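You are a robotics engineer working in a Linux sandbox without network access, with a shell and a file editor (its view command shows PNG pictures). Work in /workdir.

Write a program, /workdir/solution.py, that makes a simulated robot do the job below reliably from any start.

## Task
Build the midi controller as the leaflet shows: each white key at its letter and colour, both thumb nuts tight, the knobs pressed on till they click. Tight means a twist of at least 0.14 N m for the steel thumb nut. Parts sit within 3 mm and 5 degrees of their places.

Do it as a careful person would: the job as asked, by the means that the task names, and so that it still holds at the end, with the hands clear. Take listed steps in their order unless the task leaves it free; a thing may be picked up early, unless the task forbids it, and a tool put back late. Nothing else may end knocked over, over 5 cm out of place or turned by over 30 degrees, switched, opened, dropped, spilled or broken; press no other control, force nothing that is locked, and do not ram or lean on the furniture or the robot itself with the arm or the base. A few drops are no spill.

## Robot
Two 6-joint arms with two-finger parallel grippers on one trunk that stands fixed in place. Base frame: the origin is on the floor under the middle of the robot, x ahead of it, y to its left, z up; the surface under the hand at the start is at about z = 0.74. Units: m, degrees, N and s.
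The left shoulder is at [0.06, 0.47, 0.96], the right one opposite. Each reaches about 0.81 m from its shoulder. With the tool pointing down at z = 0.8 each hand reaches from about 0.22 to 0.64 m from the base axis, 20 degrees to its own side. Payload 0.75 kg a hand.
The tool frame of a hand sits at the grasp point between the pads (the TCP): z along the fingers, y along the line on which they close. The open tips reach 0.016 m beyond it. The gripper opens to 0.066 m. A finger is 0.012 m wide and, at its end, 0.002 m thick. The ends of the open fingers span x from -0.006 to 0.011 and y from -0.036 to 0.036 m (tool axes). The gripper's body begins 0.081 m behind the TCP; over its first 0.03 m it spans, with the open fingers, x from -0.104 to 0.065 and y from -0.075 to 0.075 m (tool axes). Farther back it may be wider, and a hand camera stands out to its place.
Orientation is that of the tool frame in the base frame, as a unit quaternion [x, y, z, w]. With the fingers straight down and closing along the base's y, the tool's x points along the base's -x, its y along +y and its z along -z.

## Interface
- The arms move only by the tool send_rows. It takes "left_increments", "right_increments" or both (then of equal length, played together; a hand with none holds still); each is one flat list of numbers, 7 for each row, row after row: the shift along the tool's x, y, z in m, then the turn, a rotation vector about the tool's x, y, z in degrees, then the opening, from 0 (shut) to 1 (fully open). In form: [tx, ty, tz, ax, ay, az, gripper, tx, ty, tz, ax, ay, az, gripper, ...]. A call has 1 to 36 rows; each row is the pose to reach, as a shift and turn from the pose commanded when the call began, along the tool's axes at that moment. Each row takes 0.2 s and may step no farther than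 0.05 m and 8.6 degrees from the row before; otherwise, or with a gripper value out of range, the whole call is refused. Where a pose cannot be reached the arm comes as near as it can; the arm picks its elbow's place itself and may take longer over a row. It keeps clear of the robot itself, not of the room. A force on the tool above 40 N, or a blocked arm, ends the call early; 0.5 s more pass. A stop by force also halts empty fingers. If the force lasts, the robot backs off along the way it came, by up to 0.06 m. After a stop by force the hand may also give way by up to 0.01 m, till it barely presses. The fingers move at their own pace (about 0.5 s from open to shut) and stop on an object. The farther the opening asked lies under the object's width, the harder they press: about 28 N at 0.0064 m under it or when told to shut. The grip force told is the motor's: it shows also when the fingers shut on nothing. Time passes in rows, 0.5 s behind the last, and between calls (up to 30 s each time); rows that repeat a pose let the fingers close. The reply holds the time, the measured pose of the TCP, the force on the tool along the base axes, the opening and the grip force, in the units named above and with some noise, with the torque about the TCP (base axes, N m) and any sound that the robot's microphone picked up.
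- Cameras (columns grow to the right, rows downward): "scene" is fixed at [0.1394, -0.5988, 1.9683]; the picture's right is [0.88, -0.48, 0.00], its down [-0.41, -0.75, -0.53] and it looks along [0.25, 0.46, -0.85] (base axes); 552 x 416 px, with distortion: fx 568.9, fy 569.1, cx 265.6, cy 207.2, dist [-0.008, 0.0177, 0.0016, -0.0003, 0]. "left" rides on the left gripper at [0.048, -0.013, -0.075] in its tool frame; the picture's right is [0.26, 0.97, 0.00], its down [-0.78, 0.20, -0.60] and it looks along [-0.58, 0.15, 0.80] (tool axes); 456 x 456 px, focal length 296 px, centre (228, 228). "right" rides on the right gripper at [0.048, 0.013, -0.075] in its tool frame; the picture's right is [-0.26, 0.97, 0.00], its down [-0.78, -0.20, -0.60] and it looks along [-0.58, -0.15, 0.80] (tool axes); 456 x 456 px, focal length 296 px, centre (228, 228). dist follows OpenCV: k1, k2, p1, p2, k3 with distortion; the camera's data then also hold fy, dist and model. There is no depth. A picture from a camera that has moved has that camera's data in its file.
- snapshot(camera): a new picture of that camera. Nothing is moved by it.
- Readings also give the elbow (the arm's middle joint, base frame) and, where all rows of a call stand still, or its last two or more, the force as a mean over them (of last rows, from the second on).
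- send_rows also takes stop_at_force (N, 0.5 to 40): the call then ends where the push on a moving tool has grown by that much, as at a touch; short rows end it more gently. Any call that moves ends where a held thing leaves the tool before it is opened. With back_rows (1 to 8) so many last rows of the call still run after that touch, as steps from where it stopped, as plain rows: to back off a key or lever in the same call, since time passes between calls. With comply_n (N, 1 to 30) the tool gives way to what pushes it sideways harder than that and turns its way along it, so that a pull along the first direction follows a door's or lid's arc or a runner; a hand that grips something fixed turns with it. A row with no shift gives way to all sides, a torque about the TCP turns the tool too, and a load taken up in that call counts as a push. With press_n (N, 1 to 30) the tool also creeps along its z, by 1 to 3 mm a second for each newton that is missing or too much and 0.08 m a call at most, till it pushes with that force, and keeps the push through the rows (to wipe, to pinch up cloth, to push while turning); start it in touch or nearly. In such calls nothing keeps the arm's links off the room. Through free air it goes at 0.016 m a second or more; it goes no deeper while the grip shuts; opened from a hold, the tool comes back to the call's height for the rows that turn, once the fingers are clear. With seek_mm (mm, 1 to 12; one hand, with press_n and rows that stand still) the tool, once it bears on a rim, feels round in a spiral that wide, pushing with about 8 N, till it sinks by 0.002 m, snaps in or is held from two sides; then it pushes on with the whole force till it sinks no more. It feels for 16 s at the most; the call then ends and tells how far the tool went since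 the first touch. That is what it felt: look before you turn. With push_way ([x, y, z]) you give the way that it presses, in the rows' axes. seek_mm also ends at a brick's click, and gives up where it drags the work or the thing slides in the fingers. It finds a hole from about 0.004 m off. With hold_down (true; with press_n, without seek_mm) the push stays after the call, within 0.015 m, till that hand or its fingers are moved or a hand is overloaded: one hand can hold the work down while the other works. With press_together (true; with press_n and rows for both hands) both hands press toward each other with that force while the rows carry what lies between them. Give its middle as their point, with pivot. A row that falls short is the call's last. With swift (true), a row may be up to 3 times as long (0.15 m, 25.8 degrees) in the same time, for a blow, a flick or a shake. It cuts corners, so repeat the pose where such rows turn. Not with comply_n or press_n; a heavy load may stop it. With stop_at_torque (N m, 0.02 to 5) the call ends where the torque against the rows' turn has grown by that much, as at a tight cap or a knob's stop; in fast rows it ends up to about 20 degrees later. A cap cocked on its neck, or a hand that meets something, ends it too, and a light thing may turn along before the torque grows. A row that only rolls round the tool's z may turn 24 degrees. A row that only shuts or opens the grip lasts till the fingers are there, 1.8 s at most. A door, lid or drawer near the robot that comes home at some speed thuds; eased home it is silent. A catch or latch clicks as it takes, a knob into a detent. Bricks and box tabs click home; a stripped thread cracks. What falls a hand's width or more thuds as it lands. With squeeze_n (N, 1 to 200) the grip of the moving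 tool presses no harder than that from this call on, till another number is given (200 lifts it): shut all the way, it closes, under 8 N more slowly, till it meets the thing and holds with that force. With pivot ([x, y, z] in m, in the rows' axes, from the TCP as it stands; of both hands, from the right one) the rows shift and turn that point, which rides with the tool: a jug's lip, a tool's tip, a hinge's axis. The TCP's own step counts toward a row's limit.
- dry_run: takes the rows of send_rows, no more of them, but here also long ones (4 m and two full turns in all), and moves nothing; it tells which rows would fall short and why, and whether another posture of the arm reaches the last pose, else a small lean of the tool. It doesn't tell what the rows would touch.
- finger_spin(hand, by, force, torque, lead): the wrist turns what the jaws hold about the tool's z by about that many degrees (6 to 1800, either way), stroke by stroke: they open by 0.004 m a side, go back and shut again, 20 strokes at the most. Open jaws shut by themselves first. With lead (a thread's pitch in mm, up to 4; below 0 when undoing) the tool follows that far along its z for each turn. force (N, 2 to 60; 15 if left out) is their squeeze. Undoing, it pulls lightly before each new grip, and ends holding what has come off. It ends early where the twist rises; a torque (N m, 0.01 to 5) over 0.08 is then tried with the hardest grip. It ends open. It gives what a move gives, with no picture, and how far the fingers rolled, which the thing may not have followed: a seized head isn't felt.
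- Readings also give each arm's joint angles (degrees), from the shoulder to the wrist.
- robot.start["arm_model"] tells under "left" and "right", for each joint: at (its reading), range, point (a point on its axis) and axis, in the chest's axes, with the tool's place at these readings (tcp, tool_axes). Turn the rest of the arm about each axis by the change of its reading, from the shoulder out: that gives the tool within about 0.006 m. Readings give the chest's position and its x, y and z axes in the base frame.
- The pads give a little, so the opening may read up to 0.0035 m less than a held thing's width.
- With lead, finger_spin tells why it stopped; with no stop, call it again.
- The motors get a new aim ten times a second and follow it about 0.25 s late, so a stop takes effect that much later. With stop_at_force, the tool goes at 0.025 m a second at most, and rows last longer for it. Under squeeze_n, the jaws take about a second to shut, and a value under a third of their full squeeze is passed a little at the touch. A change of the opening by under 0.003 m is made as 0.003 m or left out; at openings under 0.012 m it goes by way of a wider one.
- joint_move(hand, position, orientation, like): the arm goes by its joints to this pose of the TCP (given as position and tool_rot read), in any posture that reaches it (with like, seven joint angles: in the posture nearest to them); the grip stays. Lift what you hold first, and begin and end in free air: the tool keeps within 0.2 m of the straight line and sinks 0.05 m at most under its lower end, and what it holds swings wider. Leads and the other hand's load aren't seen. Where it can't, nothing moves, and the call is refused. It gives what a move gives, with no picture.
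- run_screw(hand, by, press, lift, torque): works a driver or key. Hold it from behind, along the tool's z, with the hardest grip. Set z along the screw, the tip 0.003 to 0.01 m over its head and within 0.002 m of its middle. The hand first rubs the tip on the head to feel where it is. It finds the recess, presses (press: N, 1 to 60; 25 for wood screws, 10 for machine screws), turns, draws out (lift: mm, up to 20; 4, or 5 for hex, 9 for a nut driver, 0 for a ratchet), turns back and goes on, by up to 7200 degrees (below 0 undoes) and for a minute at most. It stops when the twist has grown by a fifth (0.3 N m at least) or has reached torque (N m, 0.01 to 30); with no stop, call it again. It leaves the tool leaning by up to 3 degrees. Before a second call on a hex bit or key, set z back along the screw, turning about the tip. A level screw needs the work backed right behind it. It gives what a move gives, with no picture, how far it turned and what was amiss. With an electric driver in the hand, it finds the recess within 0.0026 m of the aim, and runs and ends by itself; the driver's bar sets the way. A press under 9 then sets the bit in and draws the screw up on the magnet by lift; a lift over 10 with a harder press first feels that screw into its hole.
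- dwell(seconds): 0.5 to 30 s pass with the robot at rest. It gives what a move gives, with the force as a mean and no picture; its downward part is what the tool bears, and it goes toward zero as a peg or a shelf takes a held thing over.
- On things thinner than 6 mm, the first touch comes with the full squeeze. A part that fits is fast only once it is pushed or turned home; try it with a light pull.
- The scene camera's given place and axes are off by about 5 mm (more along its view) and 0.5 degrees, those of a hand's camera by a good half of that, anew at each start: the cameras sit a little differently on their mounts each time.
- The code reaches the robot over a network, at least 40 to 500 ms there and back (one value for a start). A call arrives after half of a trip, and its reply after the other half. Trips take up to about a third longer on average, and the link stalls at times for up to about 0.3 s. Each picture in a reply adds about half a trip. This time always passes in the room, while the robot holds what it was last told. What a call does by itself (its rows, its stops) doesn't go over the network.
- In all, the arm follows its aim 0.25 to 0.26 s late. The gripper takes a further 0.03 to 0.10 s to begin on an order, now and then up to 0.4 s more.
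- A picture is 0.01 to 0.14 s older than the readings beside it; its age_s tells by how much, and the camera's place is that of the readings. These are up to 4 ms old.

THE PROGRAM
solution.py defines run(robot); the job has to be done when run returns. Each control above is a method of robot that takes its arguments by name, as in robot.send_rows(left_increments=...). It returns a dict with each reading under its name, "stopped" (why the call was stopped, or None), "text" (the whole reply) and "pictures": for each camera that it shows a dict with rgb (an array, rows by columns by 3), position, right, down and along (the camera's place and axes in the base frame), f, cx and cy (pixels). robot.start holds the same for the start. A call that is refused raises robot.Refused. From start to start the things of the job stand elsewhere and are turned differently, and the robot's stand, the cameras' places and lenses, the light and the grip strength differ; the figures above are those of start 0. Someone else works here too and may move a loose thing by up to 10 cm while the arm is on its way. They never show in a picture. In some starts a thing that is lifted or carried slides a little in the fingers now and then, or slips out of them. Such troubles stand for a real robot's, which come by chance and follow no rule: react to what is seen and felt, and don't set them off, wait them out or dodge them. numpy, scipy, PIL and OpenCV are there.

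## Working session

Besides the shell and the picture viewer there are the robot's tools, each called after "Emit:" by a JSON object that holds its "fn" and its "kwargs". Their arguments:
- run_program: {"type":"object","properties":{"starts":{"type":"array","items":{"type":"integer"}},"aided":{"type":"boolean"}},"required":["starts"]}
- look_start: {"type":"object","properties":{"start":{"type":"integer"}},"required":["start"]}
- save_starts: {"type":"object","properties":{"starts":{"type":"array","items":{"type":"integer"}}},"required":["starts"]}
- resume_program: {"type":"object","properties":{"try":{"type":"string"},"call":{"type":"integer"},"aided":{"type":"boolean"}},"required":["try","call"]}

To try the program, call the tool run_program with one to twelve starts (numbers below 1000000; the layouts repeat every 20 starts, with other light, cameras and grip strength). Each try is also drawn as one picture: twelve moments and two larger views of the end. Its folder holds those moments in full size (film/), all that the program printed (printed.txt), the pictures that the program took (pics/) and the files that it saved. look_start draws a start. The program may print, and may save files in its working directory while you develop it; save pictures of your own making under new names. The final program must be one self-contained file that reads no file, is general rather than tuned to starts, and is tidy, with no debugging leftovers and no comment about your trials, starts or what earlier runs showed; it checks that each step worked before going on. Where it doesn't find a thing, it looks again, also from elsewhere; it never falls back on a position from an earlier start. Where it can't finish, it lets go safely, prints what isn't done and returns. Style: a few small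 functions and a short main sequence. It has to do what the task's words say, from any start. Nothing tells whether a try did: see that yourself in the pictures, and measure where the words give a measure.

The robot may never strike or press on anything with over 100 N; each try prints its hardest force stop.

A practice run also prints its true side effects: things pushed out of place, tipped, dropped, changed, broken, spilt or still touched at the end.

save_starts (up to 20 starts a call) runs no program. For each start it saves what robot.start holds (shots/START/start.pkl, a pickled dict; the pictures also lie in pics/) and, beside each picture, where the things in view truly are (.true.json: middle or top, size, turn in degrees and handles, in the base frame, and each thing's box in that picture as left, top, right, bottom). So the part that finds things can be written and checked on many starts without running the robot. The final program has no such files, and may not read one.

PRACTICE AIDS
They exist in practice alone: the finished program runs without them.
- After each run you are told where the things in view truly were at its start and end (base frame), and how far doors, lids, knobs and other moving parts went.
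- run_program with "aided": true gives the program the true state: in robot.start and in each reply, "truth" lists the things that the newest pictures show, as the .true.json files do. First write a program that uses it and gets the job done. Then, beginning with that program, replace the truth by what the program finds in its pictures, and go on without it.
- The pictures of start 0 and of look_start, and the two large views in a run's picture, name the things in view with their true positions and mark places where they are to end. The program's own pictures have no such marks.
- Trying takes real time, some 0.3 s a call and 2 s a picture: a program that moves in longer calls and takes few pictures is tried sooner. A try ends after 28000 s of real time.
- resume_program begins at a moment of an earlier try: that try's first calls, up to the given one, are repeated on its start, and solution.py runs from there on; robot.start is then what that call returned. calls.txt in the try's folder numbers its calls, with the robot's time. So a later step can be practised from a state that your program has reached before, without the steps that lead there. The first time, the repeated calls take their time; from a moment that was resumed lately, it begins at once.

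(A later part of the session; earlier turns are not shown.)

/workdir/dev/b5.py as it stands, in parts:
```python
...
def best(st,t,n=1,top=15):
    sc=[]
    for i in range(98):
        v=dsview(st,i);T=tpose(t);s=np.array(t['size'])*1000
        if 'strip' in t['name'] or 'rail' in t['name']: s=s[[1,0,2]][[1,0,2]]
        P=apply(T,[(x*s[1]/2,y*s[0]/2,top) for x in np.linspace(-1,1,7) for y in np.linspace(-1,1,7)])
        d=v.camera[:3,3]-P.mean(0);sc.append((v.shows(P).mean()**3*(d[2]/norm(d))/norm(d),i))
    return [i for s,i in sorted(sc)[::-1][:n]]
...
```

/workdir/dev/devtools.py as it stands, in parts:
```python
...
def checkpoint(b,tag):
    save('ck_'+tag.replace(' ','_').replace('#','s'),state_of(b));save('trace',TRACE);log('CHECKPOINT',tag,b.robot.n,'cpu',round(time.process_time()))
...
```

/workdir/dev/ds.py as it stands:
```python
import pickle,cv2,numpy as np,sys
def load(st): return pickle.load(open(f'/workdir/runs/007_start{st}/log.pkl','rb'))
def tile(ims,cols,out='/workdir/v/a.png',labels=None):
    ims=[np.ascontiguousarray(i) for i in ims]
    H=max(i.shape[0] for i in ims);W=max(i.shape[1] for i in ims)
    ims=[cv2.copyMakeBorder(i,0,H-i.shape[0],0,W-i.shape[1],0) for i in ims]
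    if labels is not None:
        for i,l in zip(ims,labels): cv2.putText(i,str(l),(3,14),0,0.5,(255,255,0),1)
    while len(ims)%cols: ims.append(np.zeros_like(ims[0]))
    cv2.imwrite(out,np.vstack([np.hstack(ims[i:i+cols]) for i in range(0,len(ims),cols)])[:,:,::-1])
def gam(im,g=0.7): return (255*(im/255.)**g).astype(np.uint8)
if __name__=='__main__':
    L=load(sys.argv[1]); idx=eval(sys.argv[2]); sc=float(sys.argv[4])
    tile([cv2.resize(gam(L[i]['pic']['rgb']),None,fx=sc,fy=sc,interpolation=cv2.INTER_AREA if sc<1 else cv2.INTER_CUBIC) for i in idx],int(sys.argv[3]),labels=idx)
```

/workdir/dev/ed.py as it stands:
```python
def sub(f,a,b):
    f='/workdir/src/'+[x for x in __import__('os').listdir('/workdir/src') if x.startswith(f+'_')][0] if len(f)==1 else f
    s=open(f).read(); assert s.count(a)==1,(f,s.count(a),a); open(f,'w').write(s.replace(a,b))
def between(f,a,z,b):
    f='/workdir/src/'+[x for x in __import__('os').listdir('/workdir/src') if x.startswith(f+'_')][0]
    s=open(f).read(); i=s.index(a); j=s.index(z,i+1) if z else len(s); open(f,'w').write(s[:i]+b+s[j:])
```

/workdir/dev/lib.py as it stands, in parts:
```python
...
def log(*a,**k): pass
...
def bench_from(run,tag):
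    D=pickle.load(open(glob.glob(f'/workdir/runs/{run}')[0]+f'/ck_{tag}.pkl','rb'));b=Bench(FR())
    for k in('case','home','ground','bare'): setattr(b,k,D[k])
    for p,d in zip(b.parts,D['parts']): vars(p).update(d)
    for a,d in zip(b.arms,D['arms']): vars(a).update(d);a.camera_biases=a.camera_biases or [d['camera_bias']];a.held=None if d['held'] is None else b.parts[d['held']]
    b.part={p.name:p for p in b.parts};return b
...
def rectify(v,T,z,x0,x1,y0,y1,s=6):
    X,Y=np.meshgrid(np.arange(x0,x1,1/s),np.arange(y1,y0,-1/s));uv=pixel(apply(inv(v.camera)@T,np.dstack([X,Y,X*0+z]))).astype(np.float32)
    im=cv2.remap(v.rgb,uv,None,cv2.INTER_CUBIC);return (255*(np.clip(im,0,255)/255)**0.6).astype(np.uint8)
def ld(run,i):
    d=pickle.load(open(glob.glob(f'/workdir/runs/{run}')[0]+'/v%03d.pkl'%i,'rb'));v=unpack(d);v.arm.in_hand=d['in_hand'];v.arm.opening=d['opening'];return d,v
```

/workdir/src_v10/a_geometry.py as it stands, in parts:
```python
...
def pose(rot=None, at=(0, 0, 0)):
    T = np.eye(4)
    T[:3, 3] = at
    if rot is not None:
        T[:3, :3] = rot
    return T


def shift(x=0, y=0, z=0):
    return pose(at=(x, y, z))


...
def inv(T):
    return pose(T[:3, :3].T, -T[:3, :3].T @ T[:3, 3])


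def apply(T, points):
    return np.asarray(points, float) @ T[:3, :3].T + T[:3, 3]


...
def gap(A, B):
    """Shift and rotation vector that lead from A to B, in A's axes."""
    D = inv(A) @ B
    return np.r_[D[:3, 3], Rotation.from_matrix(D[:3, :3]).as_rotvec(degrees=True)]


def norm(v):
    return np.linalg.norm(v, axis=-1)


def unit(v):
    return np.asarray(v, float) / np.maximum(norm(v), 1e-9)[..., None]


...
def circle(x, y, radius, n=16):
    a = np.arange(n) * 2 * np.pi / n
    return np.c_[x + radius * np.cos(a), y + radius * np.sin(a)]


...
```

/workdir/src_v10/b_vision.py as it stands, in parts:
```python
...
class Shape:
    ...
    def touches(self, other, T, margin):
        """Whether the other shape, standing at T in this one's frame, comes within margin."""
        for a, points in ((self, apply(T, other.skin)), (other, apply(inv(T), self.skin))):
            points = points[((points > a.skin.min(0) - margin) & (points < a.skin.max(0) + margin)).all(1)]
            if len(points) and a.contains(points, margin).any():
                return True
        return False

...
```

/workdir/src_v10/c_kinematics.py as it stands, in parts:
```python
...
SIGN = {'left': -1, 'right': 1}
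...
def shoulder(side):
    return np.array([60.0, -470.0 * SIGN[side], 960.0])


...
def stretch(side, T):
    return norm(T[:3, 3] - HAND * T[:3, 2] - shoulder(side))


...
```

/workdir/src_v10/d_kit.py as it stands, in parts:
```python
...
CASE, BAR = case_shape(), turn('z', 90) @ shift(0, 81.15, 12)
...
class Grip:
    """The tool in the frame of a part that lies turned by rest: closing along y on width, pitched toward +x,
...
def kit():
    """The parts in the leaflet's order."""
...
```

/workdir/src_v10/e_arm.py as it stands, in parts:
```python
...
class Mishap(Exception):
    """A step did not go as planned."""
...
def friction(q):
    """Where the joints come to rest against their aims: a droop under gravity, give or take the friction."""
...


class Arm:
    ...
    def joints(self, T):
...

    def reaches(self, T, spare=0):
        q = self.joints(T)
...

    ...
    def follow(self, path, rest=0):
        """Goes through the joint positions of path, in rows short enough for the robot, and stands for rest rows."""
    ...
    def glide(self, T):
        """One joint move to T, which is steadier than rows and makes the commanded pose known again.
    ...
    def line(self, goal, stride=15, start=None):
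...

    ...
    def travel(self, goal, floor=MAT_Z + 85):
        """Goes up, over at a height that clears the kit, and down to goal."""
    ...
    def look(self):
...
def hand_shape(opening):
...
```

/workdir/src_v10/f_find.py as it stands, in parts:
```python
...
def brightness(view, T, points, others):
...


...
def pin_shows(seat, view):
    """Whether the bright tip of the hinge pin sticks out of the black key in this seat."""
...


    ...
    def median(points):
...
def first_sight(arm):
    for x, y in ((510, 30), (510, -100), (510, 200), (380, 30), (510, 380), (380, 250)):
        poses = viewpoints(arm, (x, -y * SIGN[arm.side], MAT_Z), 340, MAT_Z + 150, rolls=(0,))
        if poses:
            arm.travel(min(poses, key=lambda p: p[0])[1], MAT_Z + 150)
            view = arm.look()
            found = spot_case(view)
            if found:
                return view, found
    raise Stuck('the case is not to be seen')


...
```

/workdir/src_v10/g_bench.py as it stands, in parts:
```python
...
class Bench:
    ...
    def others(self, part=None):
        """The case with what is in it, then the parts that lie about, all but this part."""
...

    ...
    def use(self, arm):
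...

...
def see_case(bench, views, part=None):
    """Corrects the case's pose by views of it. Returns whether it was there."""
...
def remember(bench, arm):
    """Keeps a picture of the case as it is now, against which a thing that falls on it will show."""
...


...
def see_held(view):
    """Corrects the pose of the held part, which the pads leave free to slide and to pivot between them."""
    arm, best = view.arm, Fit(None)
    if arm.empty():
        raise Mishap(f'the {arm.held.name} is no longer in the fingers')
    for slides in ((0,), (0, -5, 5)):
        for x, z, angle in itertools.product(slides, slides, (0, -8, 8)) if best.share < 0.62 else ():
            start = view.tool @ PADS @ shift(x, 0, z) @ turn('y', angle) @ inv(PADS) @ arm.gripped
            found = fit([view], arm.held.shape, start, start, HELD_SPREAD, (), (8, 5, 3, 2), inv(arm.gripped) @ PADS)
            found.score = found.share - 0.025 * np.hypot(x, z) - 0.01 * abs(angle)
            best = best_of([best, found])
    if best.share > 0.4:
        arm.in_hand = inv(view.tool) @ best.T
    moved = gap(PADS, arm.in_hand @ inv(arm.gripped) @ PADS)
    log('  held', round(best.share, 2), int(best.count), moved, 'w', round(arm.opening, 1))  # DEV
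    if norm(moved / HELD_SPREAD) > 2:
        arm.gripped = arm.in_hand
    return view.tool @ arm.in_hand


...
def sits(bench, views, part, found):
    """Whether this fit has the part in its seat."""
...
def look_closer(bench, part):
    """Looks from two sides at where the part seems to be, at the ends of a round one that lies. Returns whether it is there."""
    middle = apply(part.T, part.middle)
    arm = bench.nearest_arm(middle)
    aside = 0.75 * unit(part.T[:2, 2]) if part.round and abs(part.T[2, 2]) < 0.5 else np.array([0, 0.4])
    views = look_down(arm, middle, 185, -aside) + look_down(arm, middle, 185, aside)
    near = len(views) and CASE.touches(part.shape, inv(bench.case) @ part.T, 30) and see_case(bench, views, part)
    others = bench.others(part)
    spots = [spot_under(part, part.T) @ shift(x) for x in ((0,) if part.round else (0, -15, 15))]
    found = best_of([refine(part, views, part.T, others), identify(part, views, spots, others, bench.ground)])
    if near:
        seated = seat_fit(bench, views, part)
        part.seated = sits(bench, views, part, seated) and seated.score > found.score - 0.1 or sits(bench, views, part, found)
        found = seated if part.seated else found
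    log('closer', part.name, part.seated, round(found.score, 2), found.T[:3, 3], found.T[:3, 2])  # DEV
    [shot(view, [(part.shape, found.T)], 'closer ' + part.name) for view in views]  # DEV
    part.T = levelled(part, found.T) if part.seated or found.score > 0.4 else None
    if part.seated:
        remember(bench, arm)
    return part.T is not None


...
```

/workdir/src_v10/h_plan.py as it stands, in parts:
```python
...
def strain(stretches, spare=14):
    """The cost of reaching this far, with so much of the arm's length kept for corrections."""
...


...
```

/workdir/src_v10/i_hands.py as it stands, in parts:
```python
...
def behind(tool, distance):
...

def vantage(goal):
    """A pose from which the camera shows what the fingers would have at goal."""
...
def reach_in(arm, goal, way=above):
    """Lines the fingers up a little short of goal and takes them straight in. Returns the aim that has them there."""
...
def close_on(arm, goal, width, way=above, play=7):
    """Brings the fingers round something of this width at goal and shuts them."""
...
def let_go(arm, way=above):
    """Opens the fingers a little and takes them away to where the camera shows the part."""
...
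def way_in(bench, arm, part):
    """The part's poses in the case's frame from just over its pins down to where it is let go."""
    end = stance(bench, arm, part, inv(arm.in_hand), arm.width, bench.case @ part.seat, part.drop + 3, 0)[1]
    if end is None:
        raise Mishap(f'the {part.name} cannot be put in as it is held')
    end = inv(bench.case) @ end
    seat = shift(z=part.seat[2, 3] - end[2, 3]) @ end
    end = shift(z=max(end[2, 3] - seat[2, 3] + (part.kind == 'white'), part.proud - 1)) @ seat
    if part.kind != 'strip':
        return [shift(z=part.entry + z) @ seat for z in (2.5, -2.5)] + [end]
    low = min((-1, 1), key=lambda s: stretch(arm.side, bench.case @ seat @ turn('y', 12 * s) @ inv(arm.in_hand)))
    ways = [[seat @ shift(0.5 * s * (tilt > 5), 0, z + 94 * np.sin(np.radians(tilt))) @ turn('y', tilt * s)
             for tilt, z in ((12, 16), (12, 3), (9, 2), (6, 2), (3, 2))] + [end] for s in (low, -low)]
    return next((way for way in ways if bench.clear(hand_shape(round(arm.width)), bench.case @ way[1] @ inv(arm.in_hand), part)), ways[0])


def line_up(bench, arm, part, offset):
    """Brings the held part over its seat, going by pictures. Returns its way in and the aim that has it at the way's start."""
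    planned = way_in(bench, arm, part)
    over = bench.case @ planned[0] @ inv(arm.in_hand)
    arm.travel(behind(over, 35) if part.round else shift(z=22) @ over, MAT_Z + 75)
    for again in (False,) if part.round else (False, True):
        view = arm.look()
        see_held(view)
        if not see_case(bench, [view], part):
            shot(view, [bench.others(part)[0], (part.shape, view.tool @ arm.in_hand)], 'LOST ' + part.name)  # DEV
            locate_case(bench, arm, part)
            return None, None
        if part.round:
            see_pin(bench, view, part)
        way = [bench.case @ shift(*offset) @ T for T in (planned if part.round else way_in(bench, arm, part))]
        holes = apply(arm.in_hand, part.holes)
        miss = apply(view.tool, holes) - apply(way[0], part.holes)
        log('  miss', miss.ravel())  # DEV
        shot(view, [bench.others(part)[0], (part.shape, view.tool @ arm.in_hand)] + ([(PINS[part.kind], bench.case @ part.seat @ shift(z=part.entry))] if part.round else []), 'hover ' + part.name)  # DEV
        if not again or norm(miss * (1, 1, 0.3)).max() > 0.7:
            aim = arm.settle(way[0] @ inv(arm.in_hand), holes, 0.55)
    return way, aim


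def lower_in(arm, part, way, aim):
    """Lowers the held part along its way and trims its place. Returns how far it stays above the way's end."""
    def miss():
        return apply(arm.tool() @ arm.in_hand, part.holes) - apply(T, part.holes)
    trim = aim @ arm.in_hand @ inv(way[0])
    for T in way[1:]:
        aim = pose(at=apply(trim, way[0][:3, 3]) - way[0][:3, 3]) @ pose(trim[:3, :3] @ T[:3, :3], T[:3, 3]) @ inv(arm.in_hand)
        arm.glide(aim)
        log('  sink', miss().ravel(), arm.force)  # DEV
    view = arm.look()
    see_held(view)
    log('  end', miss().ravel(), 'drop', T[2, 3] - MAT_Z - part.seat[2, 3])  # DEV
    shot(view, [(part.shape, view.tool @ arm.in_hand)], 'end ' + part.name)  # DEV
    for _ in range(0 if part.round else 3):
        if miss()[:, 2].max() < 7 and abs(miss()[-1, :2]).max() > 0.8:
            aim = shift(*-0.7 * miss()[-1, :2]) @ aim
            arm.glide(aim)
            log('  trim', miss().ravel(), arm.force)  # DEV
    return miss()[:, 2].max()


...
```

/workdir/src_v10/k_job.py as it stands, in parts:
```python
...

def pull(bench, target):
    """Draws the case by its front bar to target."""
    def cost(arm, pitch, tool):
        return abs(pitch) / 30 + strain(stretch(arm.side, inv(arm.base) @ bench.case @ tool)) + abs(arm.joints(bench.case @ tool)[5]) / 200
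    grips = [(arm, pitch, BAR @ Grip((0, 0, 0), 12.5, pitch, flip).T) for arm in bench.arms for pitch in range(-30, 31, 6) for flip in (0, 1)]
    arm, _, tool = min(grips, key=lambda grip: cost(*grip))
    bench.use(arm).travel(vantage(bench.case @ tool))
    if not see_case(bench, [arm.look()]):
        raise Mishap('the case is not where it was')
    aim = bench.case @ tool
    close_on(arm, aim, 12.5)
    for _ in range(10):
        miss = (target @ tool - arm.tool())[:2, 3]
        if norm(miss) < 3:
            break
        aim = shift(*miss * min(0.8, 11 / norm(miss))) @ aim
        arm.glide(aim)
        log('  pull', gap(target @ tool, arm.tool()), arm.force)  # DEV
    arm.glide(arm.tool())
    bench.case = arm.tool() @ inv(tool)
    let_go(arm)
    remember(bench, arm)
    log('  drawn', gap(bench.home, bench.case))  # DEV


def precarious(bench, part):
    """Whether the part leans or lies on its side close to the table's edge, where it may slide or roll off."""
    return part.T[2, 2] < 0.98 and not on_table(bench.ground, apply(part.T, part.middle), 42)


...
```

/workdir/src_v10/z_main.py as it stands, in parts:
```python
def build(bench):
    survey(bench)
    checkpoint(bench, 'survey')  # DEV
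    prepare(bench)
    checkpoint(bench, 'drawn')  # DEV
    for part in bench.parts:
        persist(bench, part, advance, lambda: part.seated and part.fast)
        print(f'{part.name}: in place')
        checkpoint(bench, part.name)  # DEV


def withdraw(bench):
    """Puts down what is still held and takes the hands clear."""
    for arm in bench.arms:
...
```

View /workdir/v/a.png

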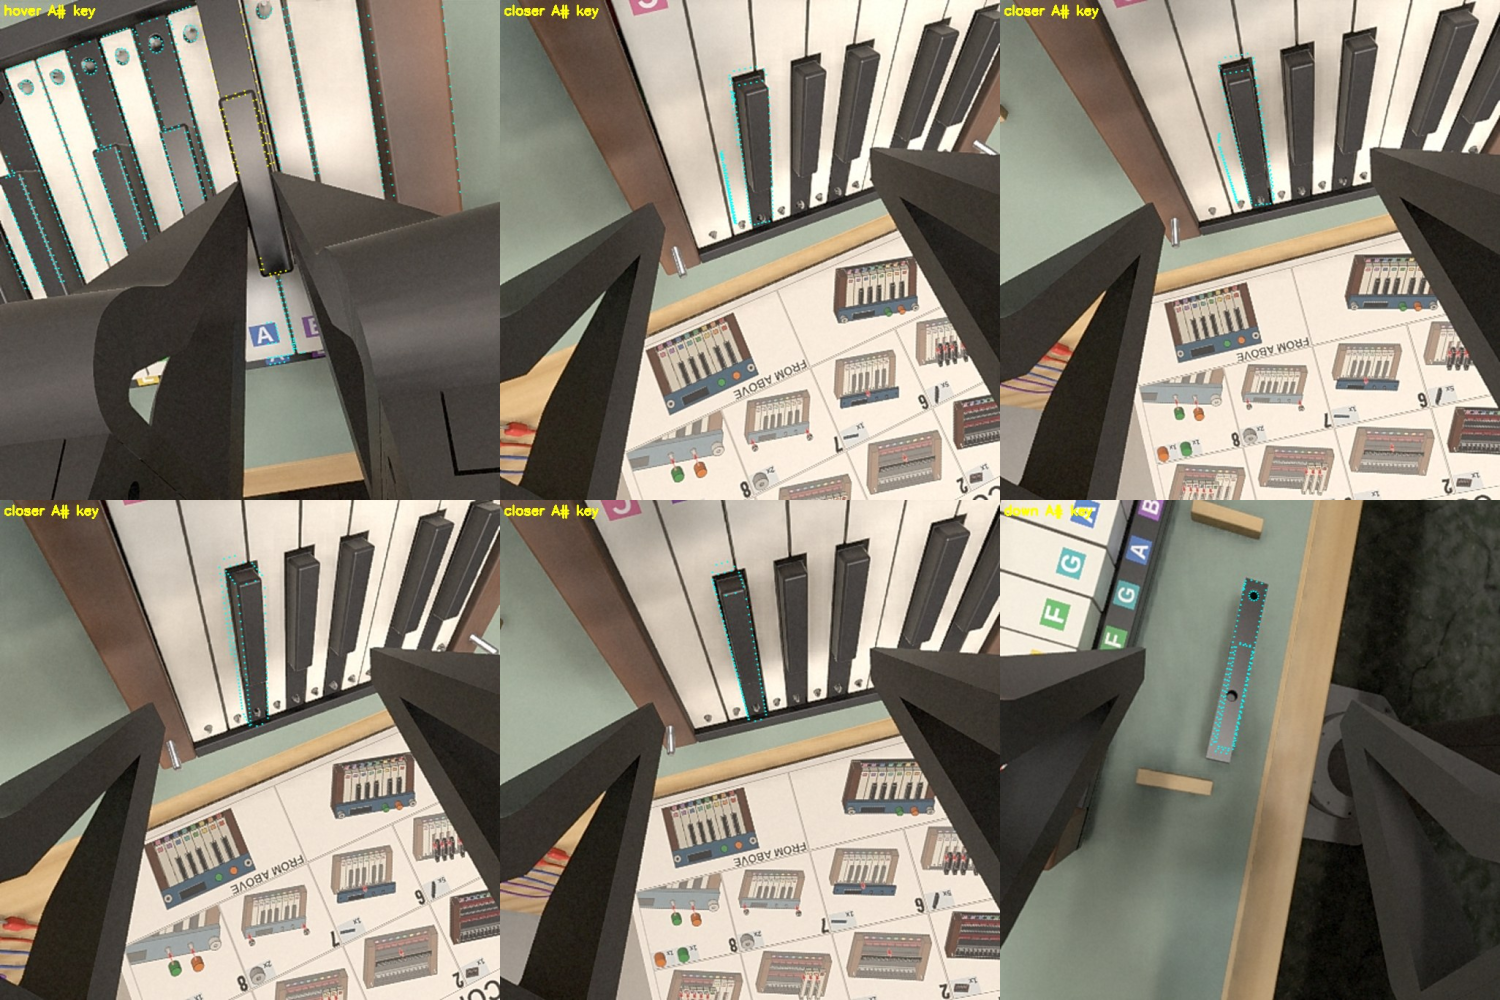

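```bash
cd /workdir; sed -n 533,560p runs/030_start66/log.txt | cut -c1-190; cat > /tmp/a.py <<'E'
from lib import *
run='030_start66';b=bench_from(run,'Gs_key');p=b.part['A# key']
ims=[]
for i in (107,108,109,110):
    d,v=ld(run,i);see_case(b,[v],p);seat=b.case@p.seat
    tip = brightness(v, seat, [(38.9 + x, y, z) for x in (-1, 0, 1) for y in (-1, 0, 1) for z in (15.8, 17.8)], ())
    key = brightness(v, seat, [(x, y, 14.8) for x in (30, 32, 34) for y in (-3, 0, 3)], ())
    print(i,np.percentile(tip, 85) - np.median(key),pin_shows(seat,v))
    ims.append(rectify(v,seat,14.8,-55,55,-22,36,6))
cv2.imwrite('/workdir/v/a.png',np.vstack([np.hstack(ims[:2]),np.hstack(ims[2:])])[...,::-1])
E
dev/py /tmp/a.py
```

```text
  shot 106 hover A# key
  SAID 1077 ['stopped (right hand): the held thing left the tool; the commanded pose is now the measured one']
MISHAP stopped (right hand): the held thing left the tool; the commanded pose is now the measured one
  case 0.78 1714 (array([ 0.86,  0.44, -0.12,  0.01, -0.25,  0.1 ]), np.float64(-0.3))
  seat A# key 0.63 0.63 97 [-0.03 -0.13  0.05 -0.03 -0.04  0.63]
find A# key [(0.0, None), (np.float64(0.58), array([567., -78., 779.])), (np.float64(0.63), array([568., -72., 769.]))] 2
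  case 0.66 1744 (array([-0.93, -0.49,  0.68, -0.02,  0.16, -0.1 ]), np.float64(0.4))
  seat A# key 0.47 0.47 152 [ 0.03 -0.42  0.09  0.03  0.01 -0.46]
closer A# key False 0.68 [567.71 -63.5  780.74] [-0.04 -0.99 -0.16]
  shot 107 closer A# key
  shot 108 closer A# key
MISHAP there is no way to bring the A# key to its place
  case 0.78 1703 (array([ 0.64,  0.47, -0.67,  0.04, -0.19,  0.12]), np.float64(-0.2))
  seat A# key 0.58 0.58 94 [ 0.03 -0.06  2.47  0.03  0.08  1.65]
find A# key [(np.float64(0.2), array([615.,  38., 793.])), (np.float64(0.6), array([569., -68., 770.])), (np.float64(0.58), array([568., -71., 771.]))] 2
  case 0.66 1723 (array([-0.36, -0.4 ,  0.64,  0.  ,  0.13, -0.11]), np.float64(0.4))
  seat A# key 0.5 0.5 142 [-0.06 -0.26 -0.48 -0.06  0.06 -0.64]
closer A# key False 0.62 [566.91 -72.9  794.23] [-0.1  -0.02 -1.  ]
  shot 109 closer A# key
  shot 110 closer A# key
MOVE A# key right [-28.08  -0.   -14.  ] 40 0 hand t 1527.2
  part A# key 0.94 0.94 86 [-0.02 -1.07  0.88  0.12  0.35  0.58]
  shot 111 fetch A# key
settle 2 [-0.2   0.25 -0.12 -0.25  0.26 -0.11]
  grip 9.9 [-1.72  0.52 -1.69  0.05 -0.1   0.04]
  held 0.75 32 [ 1.01  0.04  5.64 -0.04  0.24  0.01] w 9.9
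  handover 0.61 109 [-2.69 -0.11  0.86 -0.43  0.54  0.29]
  shot 112 hand A# keyTraceback (most recent call last):
  File "/tmp/a.py", line 5, in <module>
    d,v=ld(run,i);see_case(b,[v],p);seat=b.case@p.seat
                  ~~~~~~~~^^^^^^^^^
  File "/workdir/src/g_bench.py", line 55, in see_case
    others.append((part.shape, view.tool @ view.arm.in_hand if part is view.arm.held else part.T))
                                                                       ^^^^^^^^^^^^^
AttributeError: '_A' object has no attribute 'held'
```

View /workdir/v/a.png

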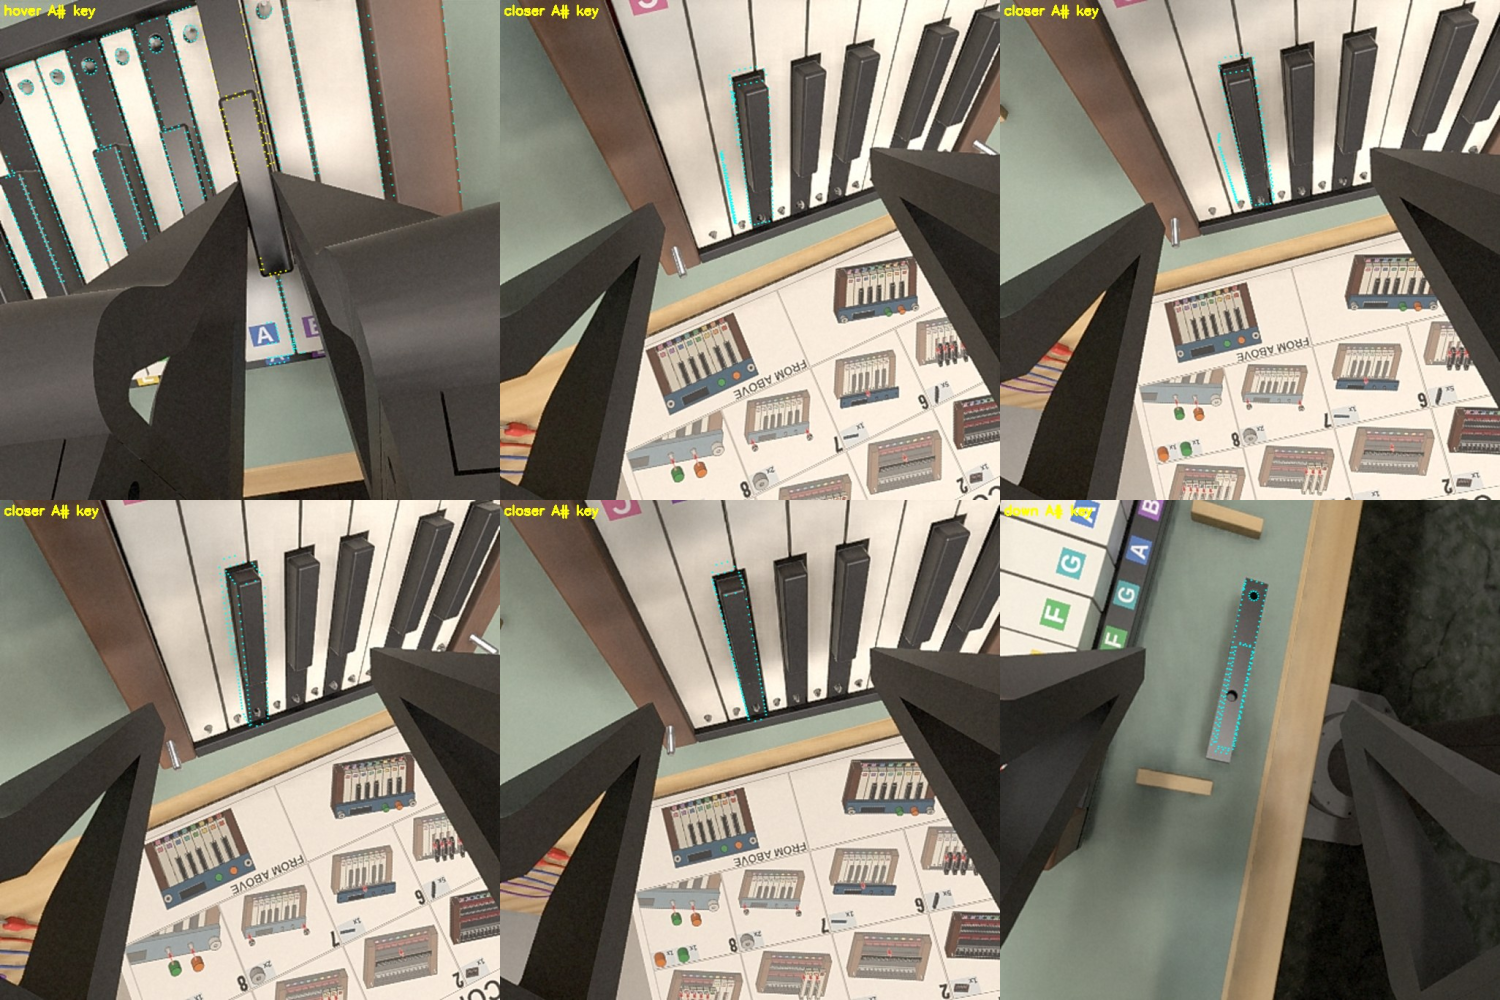

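```bash
cd /workdir; cat > /tmp/a.py <<'E'
from lib import *
import re
# drift of the hole over the first lowering step, radial / tangential
rows=[]
for run in sorted(glob.glob('/workdir/runs/030_start*')):
    L=open(run+'/log.txt').read().split('\n');D=pickle.load(open(run+'/ck_drawn.pkl','rb'));case=D['case'];P={p.name:p for p in kit()} if not rows else P
    for i,l in enumerate(L):
        if l.startswith('MOVE') and 'shove' not in l:
            m=re.match(r'MOVE (.*?) (left|right) \[(.*?)\] (-?\d+) (\d)',l);name,side,pitch,flip=m[1],m[2],int(m[4]),int(m[5])
        if l.startswith('  sink') and not L[i-1].startswith(('  sink','  SAID')):
            num=lambda s:[float(x) for x in re.findall(r'-?\d+\.?\d*(?:e-?\d+)?',s)]
            k=next(k for k in range(i-1,0,-1) if L[k].startswith(('settle','  miss')))
            before=np.array(num(L[k])[1:4] if L[k].startswith('settle') else num(L[k])[:3]);s=np.array(num(l)[:3])
            e=num(next(x for x in L[i:i+12] if x.startswith(('  end','MISHAP'))))
            if len(e)<3: continue
            at=apply(case@P[name].seat,P[name].holes[0]);r=unit((at-shoulder(side))[:2]);t=np.array([-r[1],r[0]])*SIGN[side]
            ok=max(e[2::3][:len(P[name].holes)])<4.5
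            rows.append((P[name].kind,side,pitch,norm((at-shoulder(side))[:2]),before[:2]@r,before[:2]@t,s[:2]@r,s[:2]@t,s[2],ok,np.dot(e[:2],r),np.dot(e[:2],t)))
for kind in ('white','black','rail','nut','knob'):
  for side in SIGN:
    for ok in (1,0):
        A=np.array([r[2:] for r in rows if r[0]==kind and r[1]==side and r[9]==ok],float)
        if len(A)>1: print(kind,side,ok,len(A),'before',A[:,2:4].mean(0),A[:,2:4].std(0),'sink',A[:,4:7].mean(0),A[:,4:7].std(0),'end',A[:,8:].mean(0),A[:,8:].std(0))
A=np.array([r[2:] for r in rows if r[0] in('white','black') and r[9] and r[8]<1.5],float)
for lo,hi in ((-50,10),(10,20),(20,32),(32,60)):
    B=A[(A[:,0]>=lo)&(A[:,0]<hi)];print(lo,hi,len(B),(B[:,4:6]-B[:,2:4]).mean(0),(B[:,4:6]-B[:,2:4]).std(0))
print(np.corrcoef(A[:,6],A[:,4]-A[:,2])[0,1],np.polyfit(A[:,6],A[:,4]-A[:,2],1))
E
dev/py /tmp/a.py
```

```text
white left 1 71 before [ 0.05 -0.09] [0.29 0.27] sink [-0.33 -0.27  0.56] [0.57 0.45 1.1 ] end [-0.01 -0.01] [0.49 0.48]
white right 1 26 before [-0.01 -0.17] [0.26 0.4 ] sink [-0.4  -0.46  0.22] [0.5  0.43 0.68] end [-0.09  0.16] [0.47 0.67]
white right 0 7 before [ 0.   -0.02] [0.27 0.4 ] sink [ 0.07 -0.31  1.36] [0.45 0.53 1.12] end [ 1.18 -0.  ] [0.77 0.96]
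black left 1 24 before [-0.  -0.1] [0.25 0.19] sink [-0.24 -0.01  0.21] [0.71 0.38 1.08] end [0.05 0.46] [0.51 0.44]
black left 0 5 before [ 0.21 -0.05] [0.41 0.25] sink [ 0.33 -0.01  1.04] [0.64 0.56 2.16] end [1.54 0.27] [1.23 1.89]
black right 1 36 before [-0.03 -0.07] [0.32 0.28] sink [-0.57 -0.1   0.03] [0.52 0.53 1.17] end [-0.32  0.17] [0.66 0.61]
black right 0 21 before [ 0.12 -0.16] [0.24 0.44] sink [ 0.21 -0.27  1.93] [0.75 0.56 1.52] end [2.28 0.93] [1.58 1.79]
rail left 1 4 before [-0.28 -0.33] [0.13 0.33] sink [-0.14 -0.3   1.19] [0.51 0.19 0.54] end [-0.24 -0.3 ] [0.42 0.12]
rail right 1 8 before [-0.02  0.21] [0.37 0.75] sink [ 0.29 -0.64  0.76] [0.54 1.06 0.95] end [ 0.49 -0.72] [0.19 1.12]
rail right 0 2 before [ 0.03 -0.22] [0.16 0.27] sink [ 0.29 -0.3   1.92] [0.8  0.75 0.58] end [ 1.69 -0.81] [1.06 0.49]
nut left 1 9 before [ 0.04 -0.29] [0.27 0.35] sink [-0.03 -0.25  0.03] [0.53 0.4  0.63] end [-0.11 -0.17] [0.58 0.32]
nut left 0 3 before [-0.05 -0.02] [0.21 0.3 ] sink [0.39 0.2  3.9 ] [0.1  0.1  0.18] end [1.55 0.17] [0.71 0.08]
nut right 1 16 before [-0.14 -0.1 ] [0.21 0.3 ] sink [-0.04 -0.23  1.23] [0.51 0.31 1.32] end [-0.29 -0.07] [0.34 0.41]
nut right 0 6 before [ 0.33 -0.16] [0.25 0.31] sink [ 0.75 -0.56  3.38] [0.64 0.43 1.11] end [ 1.63 -0.5 ] [0.74 0.33]
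knob left 1 12 before [-0.18  0.01] [0.29 0.31] sink [ 0.03 -0.18  0.79] [0.43 0.43 0.63] end [ 0.42 -0.12] [0.75 0.46]
knob right 1 12 before [ 0.3  -0.18] [0.42 0.27] sink [ 0.19 -0.55  0.76] [0.51 0.37 0.84] end [ 0.54 -0.12] [0.85 0.21]
knob right 0 8 before [-0.01 -0.08] [0.25 0.3 ] sink [ 0.31 -0.54  1.7 ] [0.52 0.55 0.79] end [ 2.18 -0.12] [0.58 0.75]
-50 10 18 [-0.28 -0.02] [0.55 0.31]
10 20 37 [-0.29  0.04] [0.48 0.52]
20 32 49 [-0.45 -0.27] [0.39 0.57]
32 60 30 [-0.85 -0.12] [0.56 0.52]
0.6147583530639605 [ 0.37 -0.49]
```

```bash
cd /workdir; python3 - <<'E'
import re,glob,numpy as np,collections
S=collections.defaultdict(list)
for r in sorted(glob.glob('/workdir/runs/030_start*')+glob.glob('/workdir/runs/029_start*')):
    L=open(r+'/log.txt').read().split('\n')
    for i,l in enumerate(L):
        m=re.match(r'  seat (.*?) (\d\.\d+) (\d\.\d+) (\d+) \[(.*)\]',l)
        if m and ' in ' in L[i+1] and float(m[2])>0.4:
            k='black' if '#' in m[1] else 'white' if 'key' in m[1] else m[1]
            S[k].append([float(x) for x in m[5].split()]+[float(m[2])])
np.set_printoptions(precision=2,suppress=True,linewidth=150)
for k,v in S.items(): print(k,len(v),np.median(v,0),np.std(v,0))
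E
```

```text
contact strip 24 [ 0.14  0.18 -0.92  0.14 -0.21 -0.59  0.14  0.01 -0.72  0.67] [0.35 0.39 0.64 0.35 0.34 0.99 0.35 0.33 0.8  0.04]
white 193 [-0.04 -0.12  0.49 -0.04 -0.09  0.41  0.98] [0.3  0.3  0.35 0.3  0.24 0.49 0.02]
black 120 [-0.07 -0.23  1.04 -0.06 -0.15  0.91  0.64] [0.19 0.4  1.35 0.19 0.4  1.15 0.08]
control rail 23 [ 0.31 -0.71  0.15  0.31 -0.11  0.87  0.31 -0.39  0.49  0.75] [0.4  0.55 0.58 0.39 0.64 0.77 0.39 0.43 0.46 0.05]
left thumb nut 23 [-0.06  0.42  5.34  0.93] [0.26 0.31 0.91 0.05]
right thumb nut 23 [-0.14 -0.43  4.75  0.89] [0.18 0.42 0.66 0.04]
orange knob 21 [0.39 0.51 1.33 0.91] [0.43 0.19 1.03 0.13]
green knob 20 [0.52 0.54 0.99 0.9 ] [0.44 0.23 0.44 0.05]
```

```bash
cd /workdir; cat > /tmp/e.py <<'E'
from ed import *
sub('g',"""        for x, z, angle in itertools.product(slides, slides, (0, -8, 8)) if best.share < 0.62 else ():""",
"""        for x, z, angle in itertools.product(slides, slides, (0,) if arm.held.round else (0, -8, 8)) if best.share < 0.62 else ():""")
sub('g',"""        part.seated = sits(bench, views, part, seated) and seated.score > found.score - 0.1 or sits(bench, views, part, found)
""","""        benefit = 0.25 if part.kind == 'black' else 0.1  # between its neighbours a black key shows few edges
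        part.seated = sits(bench, views, part, seated) and seated.score + benefit > found.score or sits(bench, views, part, found)
""")
sub('i',"behind(over, 35) if part.round","behind(over, 45) if part.round")
between('i',"def lower_in(","    view = arm.look()\n    see_held(view)\n    log('  end'",'''def lower_in(arm, part, way, aim):
    """Lowers the held part along its way, feeling round if it stands on a pin's tip, and trims its place.
    Returns how far it stays above the way's end."""
    def miss():
        return apply(arm.tool() @ arm.in_hand, part.holes) - apply(T, part.holes)
    trim = aim @ arm.in_hand @ inv(way[0])
    for T in way[1:]:
        aim = pose(at=apply(trim, way[0][:3, 3]) - way[0][:3, 3]) @ pose(trim[:3, :3] @ T[:3, :3], T[:3, 3]) @ inv(arm.in_hand)
        arm.glide(aim)
        log('  sink', miss().ravel(), arm.force)  # DEV
        for x, y in (*-circle(0, 0, 1.1, 6), (0, 0)) if T is way[1] and part.kind != 'strip' else ():
            if miss()[0, 2] > 1.2:
                arm.glide(shift(x, y) @ aim)
                log('  feel', miss()[0], arm.force)  # DEV
''')
sub('i',"for z in (2.5, -2.5)]","for z in (2.5, -3.5)]")
between('k',"def pull(","def precarious(",'''def at_bar(bench, tips, pitches):
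    """The handiest arm and its tool's pose in the case's frame, of those with the fingertips at this pose and one of these pitches."""
    def cost(arm, pitch, tool):
        return abs(pitch) / 30 + strain(stretch(arm.side, inv(arm.base) @ bench.case @ tool)) + abs(arm.joints(bench.case @ tool)[5]) / 200
    tools = [(arm, pitch, tips @ Grip((0, 0, 0), 0, pitch, flip).T) for arm in bench.arms for pitch in pitches for flip in (0, 1)]
    arm, _, tool = min(tools, key=lambda choice: cost(*choice))
    bench.use(arm).travel(vantage(bench.case @ tool))
    if not see_case(bench, [arm.look()]):
        raise Mishap('the case is not where it was')
    return arm, tool


def drag(arm, aim, goal):
    """Aims farther and farther on till the soft joints have brought the tool to goal against the case's friction."""
    for _ in range(10):
        miss = (goal - arm.tool())[:2, 3]
        if norm(miss) < 3:
            break
        aim = shift(*miss * min(0.8, 11 / norm(miss))) @ aim
        arm.glide(aim)
        log('  pull', (arm.tool() - goal)[:3, 3], arm.force)  # DEV
    arm.glide(arm.tool())


def pull(bench, target):
    """Draws the case by its front bar to target."""
    arm, tool = at_bar(bench, BAR, range(-30, 31, 6))
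    close_on(arm, bench.case @ tool, 12.5)
    drag(arm, bench.case @ tool, target @ tool)
    bench.case = arm.tool() @ inv(tool)
    let_go(arm)
    remember(bench, arm)
    log('  drawn', gap(bench.home, bench.case))  # DEV


def push_back(bench):
    """Pushes the case by its front bar back toward where it stood."""
    arm, tool = at_bar(bench, shift(-99, 0, 8), (24, 30))
    way = min(30, gap(bench.case, bench.home)[0] - 5)
    arm.grip = 0
    drag(arm, reach_in(arm, bench.case @ tool), bench.case @ shift(way + 7) @ tool)
    arm.follow(arm.line(shift(-10, 0, 40) @ arm.tool(), 8, arm.tool()))
    bench.case = bench.case @ shift(way)
    remember(bench, arm)
    log('  back', gap(bench.home, bench.case))  # DEV


''')
sub('k',"""        checkpoint(bench, part.name)  # DEV
""","""        checkpoint(bench, part.name)  # DEV
    for _ in range(2):
        if gap(bench.case, bench.home)[0] > 30:
            push_back(bench)
""")
E
dev/py /tmp/e.py; cat dev/mkr.sh; cat > /tmp/a.py <<'E'
from lib import *
for run in sorted(os.listdir('/workdir/runs')):
    if not run.startswith('030'): continue
    b=bench_from(run,'end')
    def cost(arm, pitch, tool):
        return abs(pitch) / 30 + strain(stretch(arm.side, inv(arm.base) @ b.case @ tool)) + abs(arm.joints(b.case @ tool)[5]) / 200
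    tools = [(arm, pitch, shift(-99,0,8) @ Grip((0, 0, 0), 0, pitch, flip).T,flip) for arm in b.arms for pitch in (24,30) for flip in (0, 1)]
    arm,p,tool,flip=min(tools,key=lambda c:cost(*c[:3]))
    H=hand_shape(0);A=b.others()[0][0]
    d=next(d for d in np.arange(0,20,0.5) if H.touches(A,inv(shift(d)@tool),0))
    pts=apply(shift(d)@tool,H.skin);
    keys=b.part['F key']
    dk=next((d for d in np.arange(0,40,0.5) if any(H.touches(k.shape,inv(shift(d)@tool)@k.seat,0) for k in b.parts[1:])),None)
    print(run,arm.side,p,flip,arm.joints(b.case@tool).round(),arm.reaches(b.case@tool),arm.reaches(vantage(b.case@tool)),arm.reaches(b.case@shift(37)@tool),'touch at',d,'keys at',dk,gap(b.case,b.home)[0].round())
E
dev/py /tmp/a.py
```

```text
#!/bin/bash
# usage: mkr.sh main.py run:checkpoint ... ; prints the calls to resume from
cd /workdir; m=$1; shift; python3 - "$@" <<'P' > /tmp/state.py
import sys,glob,pickle,zlib,base64
S=[]
for a in sys.argv[1:]:
    r,t=a.split(':');d=glob.glob('/workdir/runs/'+r)[0];S.append(pickle.load(open(f'{d}/ck_{t}.pkl','rb')));print(d.split('/')[-1],S[-1]['n'],file=sys.stderr)
print('STATES=pickle.loads(zlib.decompress(base64.b64decode(%r)))'%base64.b64encode(zlib.compress(pickle.dumps(S))))
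P
cat src/[a-z]_*.py dev/devtools.py /tmp/state.py "$m" > solution.py; python3 -m py_compile solution.py
030_start40 left 24 0 [ 55.  51.  68. -23.  54.  76.] True True True touch at 7.0 keys at 23.0 36.0
030_start41 left 24 0 [ 63.  44.  83. -32.  45.  84.] True True True touch at 7.0 keys at 23.0 46.0
030_start43 right 24 0 [ 57.  41.  87. -27.  45.  75.] True True True touch at 7.0 keys at 23.0 39.0
030_start44 right 24 0 [ 59.  54.  61. -29.  53.  75.] True True True touch at 7.0 keys at 23.0 34.0
030_start45 left 24 0 [ 64.  43.  85. -32.  46.  83.] True True True touch at 7.0 keys at 23.0 12.0
030_start47 right 24 0 [ 59.  42.  86. -31.  45.  81.] True True True touch at 7.0 keys at 23.0 41.0
030_start50 left 24 0 [ 56.  52.  67. -26.  55.  79.] True True True touch at 7.0 keys at 23.0 39.0
030_start53 right 24 0 [ 59.  42.  87. -28.  44.  80.] True True True touch at 7.0 keys at 23.0 39.0
030_start54 left 24 0 [ 64.  43.  84. -32.  42.  87.] True True True touch at 7.0 keys at 23.0 49.0
030_start55 right 24 0 [ 60.  40.  91. -30.  42.  86.] True True True touch at 7.0 keys at 23.0 6.0
030_start59 right 24 0 [ 62.  39.  91. -33.  40.  87.] True True True touch at 7.0 keys at 23.0 4.0
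030_start66 right 24 0 [ 58.  52.  66. -24.  51.  74.] True True True touch at 7.0 keys at 23.0 48.0Traceback (most recent call last):
  File "/tmp/e.py", line 73, in <module>
    sub('k',"""        checkpoint(bench, part.name)  # DEV
    ~~~^^^^^^^^^^^^^^^^^^^^^^^^^^^^^^^^^^^^^^^^^^^^^^^^^^^
    ""","""        checkpoint(bench, part.name)  # DEV
    ^^^^^^^^^^^^^^^^^^^^^^^^^^^^^^^^^^^^^^^^^^^^^^^^^^
    ...<2 lines>...
                push_back(bench)
                ^^^^^^^^^^^^^^^^
    """)
    ^^^^
  File "/workdir/dev/ed.py", line 3, in sub
    s=open(f).read(); assert s.count(a)==1,(f,s.count(a),a); open(f,'w').write(s.replace(a,b))
                             ^^^^^^^^^^^^^
AssertionError: ('/workdir/src/k_job.py', 0, '        checkpoint(bench, part.name)  # DEV\n')
```

```bash
cd /workdir; tail -c 200 src/k_job.py | cat -A | tail -3; head -5 src/z_main.py; cat > /tmp/e.py <<'E'
from ed import *
sub('z',"""        checkpoint(bench, part.name)  # DEV
""","""        checkpoint(bench, part.name)  # DEV
    for _ in range(2):
        if gap(bench.case, bench.home)[0] > 30:
            push_back(bench)
""")
E
dev/py /tmp/e.py; cat src/z_main.py | head -20; dev/mk.sh dev/m5.py; python3 dev/undef.py solution.py; sed -n '/^def lower_in/,/^def install/p' src/i_hands.py
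```

```text
.partial(clear_away, case=target), functools.partial(placed_well, part))$
    if far > 8:$
        persist(bench, bench.parts[0], lambda *_: pull(bench, target), lambda: gap(target, bench.case)[0] < 8)$


def build(bench):
    survey(bench)
    checkpoint(bench, 'survey')  # DEV


def build(bench):
    survey(bench)
    checkpoint(bench, 'survey')  # DEV
    prepare(bench)
    checkpoint(bench, 'drawn')  # DEV
    for part in bench.parts:
        persist(bench, part, advance, lambda: part.seated and part.fast)
        print(f'{part.name}: in place')
        checkpoint(bench, part.name)  # DEV
    for _ in range(2):
        if gap(bench.case, bench.home)[0] > 30:
            push_back(bench)


def withdraw(bench):
    """Puts down what is still held and takes the hands clear."""
    for arm in bench.arms:
        if arm.held:
undefined STATES in dev_bench
unused ['base64', 'run', 'said', 'zlib']
def lower_in(arm, part, way, aim):
    """Lowers the held part along its way, feeling round if it stands on a pin's tip, and trims its place.
    Returns how far it stays above the way's end."""
    def miss():
        return apply(arm.tool() @ arm.in_hand, part.holes) - apply(T, part.holes)
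    trim = aim @ arm.in_hand @ inv(way[0])
    for T in way[1:]:
        aim = pose(at=apply(trim, way[0][:3, 3]) - way[0][:3, 3]) @ pose(trim[:3, :3] @ T[:3, :3], T[:3, 3]) @ inv(arm.in_hand)
        arm.glide(aim)
        log('  sink', miss().ravel(), arm.force)  # DEV
        for x, y in (*-circle(0, 0, 1.1, 6), (0, 0)) if T is way[1] and part.kind != 'strip' else ():
            if miss()[0, 2] > 1.2:
                arm.glide(shift(x, y) @ aim)
                log('  feel', miss()[0], arm.force)  # DEV
    view = arm.look()
    see_held(view)
    log('  end', miss().ravel(), 'drop', T[2, 3] - MAT_Z - part.seat[2, 3])  # DEV
    shot(view, [(part.shape, view.tool @ arm.in_hand)], 'end ' + part.name)  # DEV
    for _ in range(0 if part.round else 3):
        if miss()[:, 2].max() < 7 and abs(miss()[-1, :2]).max() > 0.8:
            aim = shift(*-0.7 * miss()[-1, :2]) @ aim
            arm.glide(aim)
            log('  trim', miss().ravel(), arm.force)  # DEV
    return miss()[:, 2].max()


def install(bench, arm):
```

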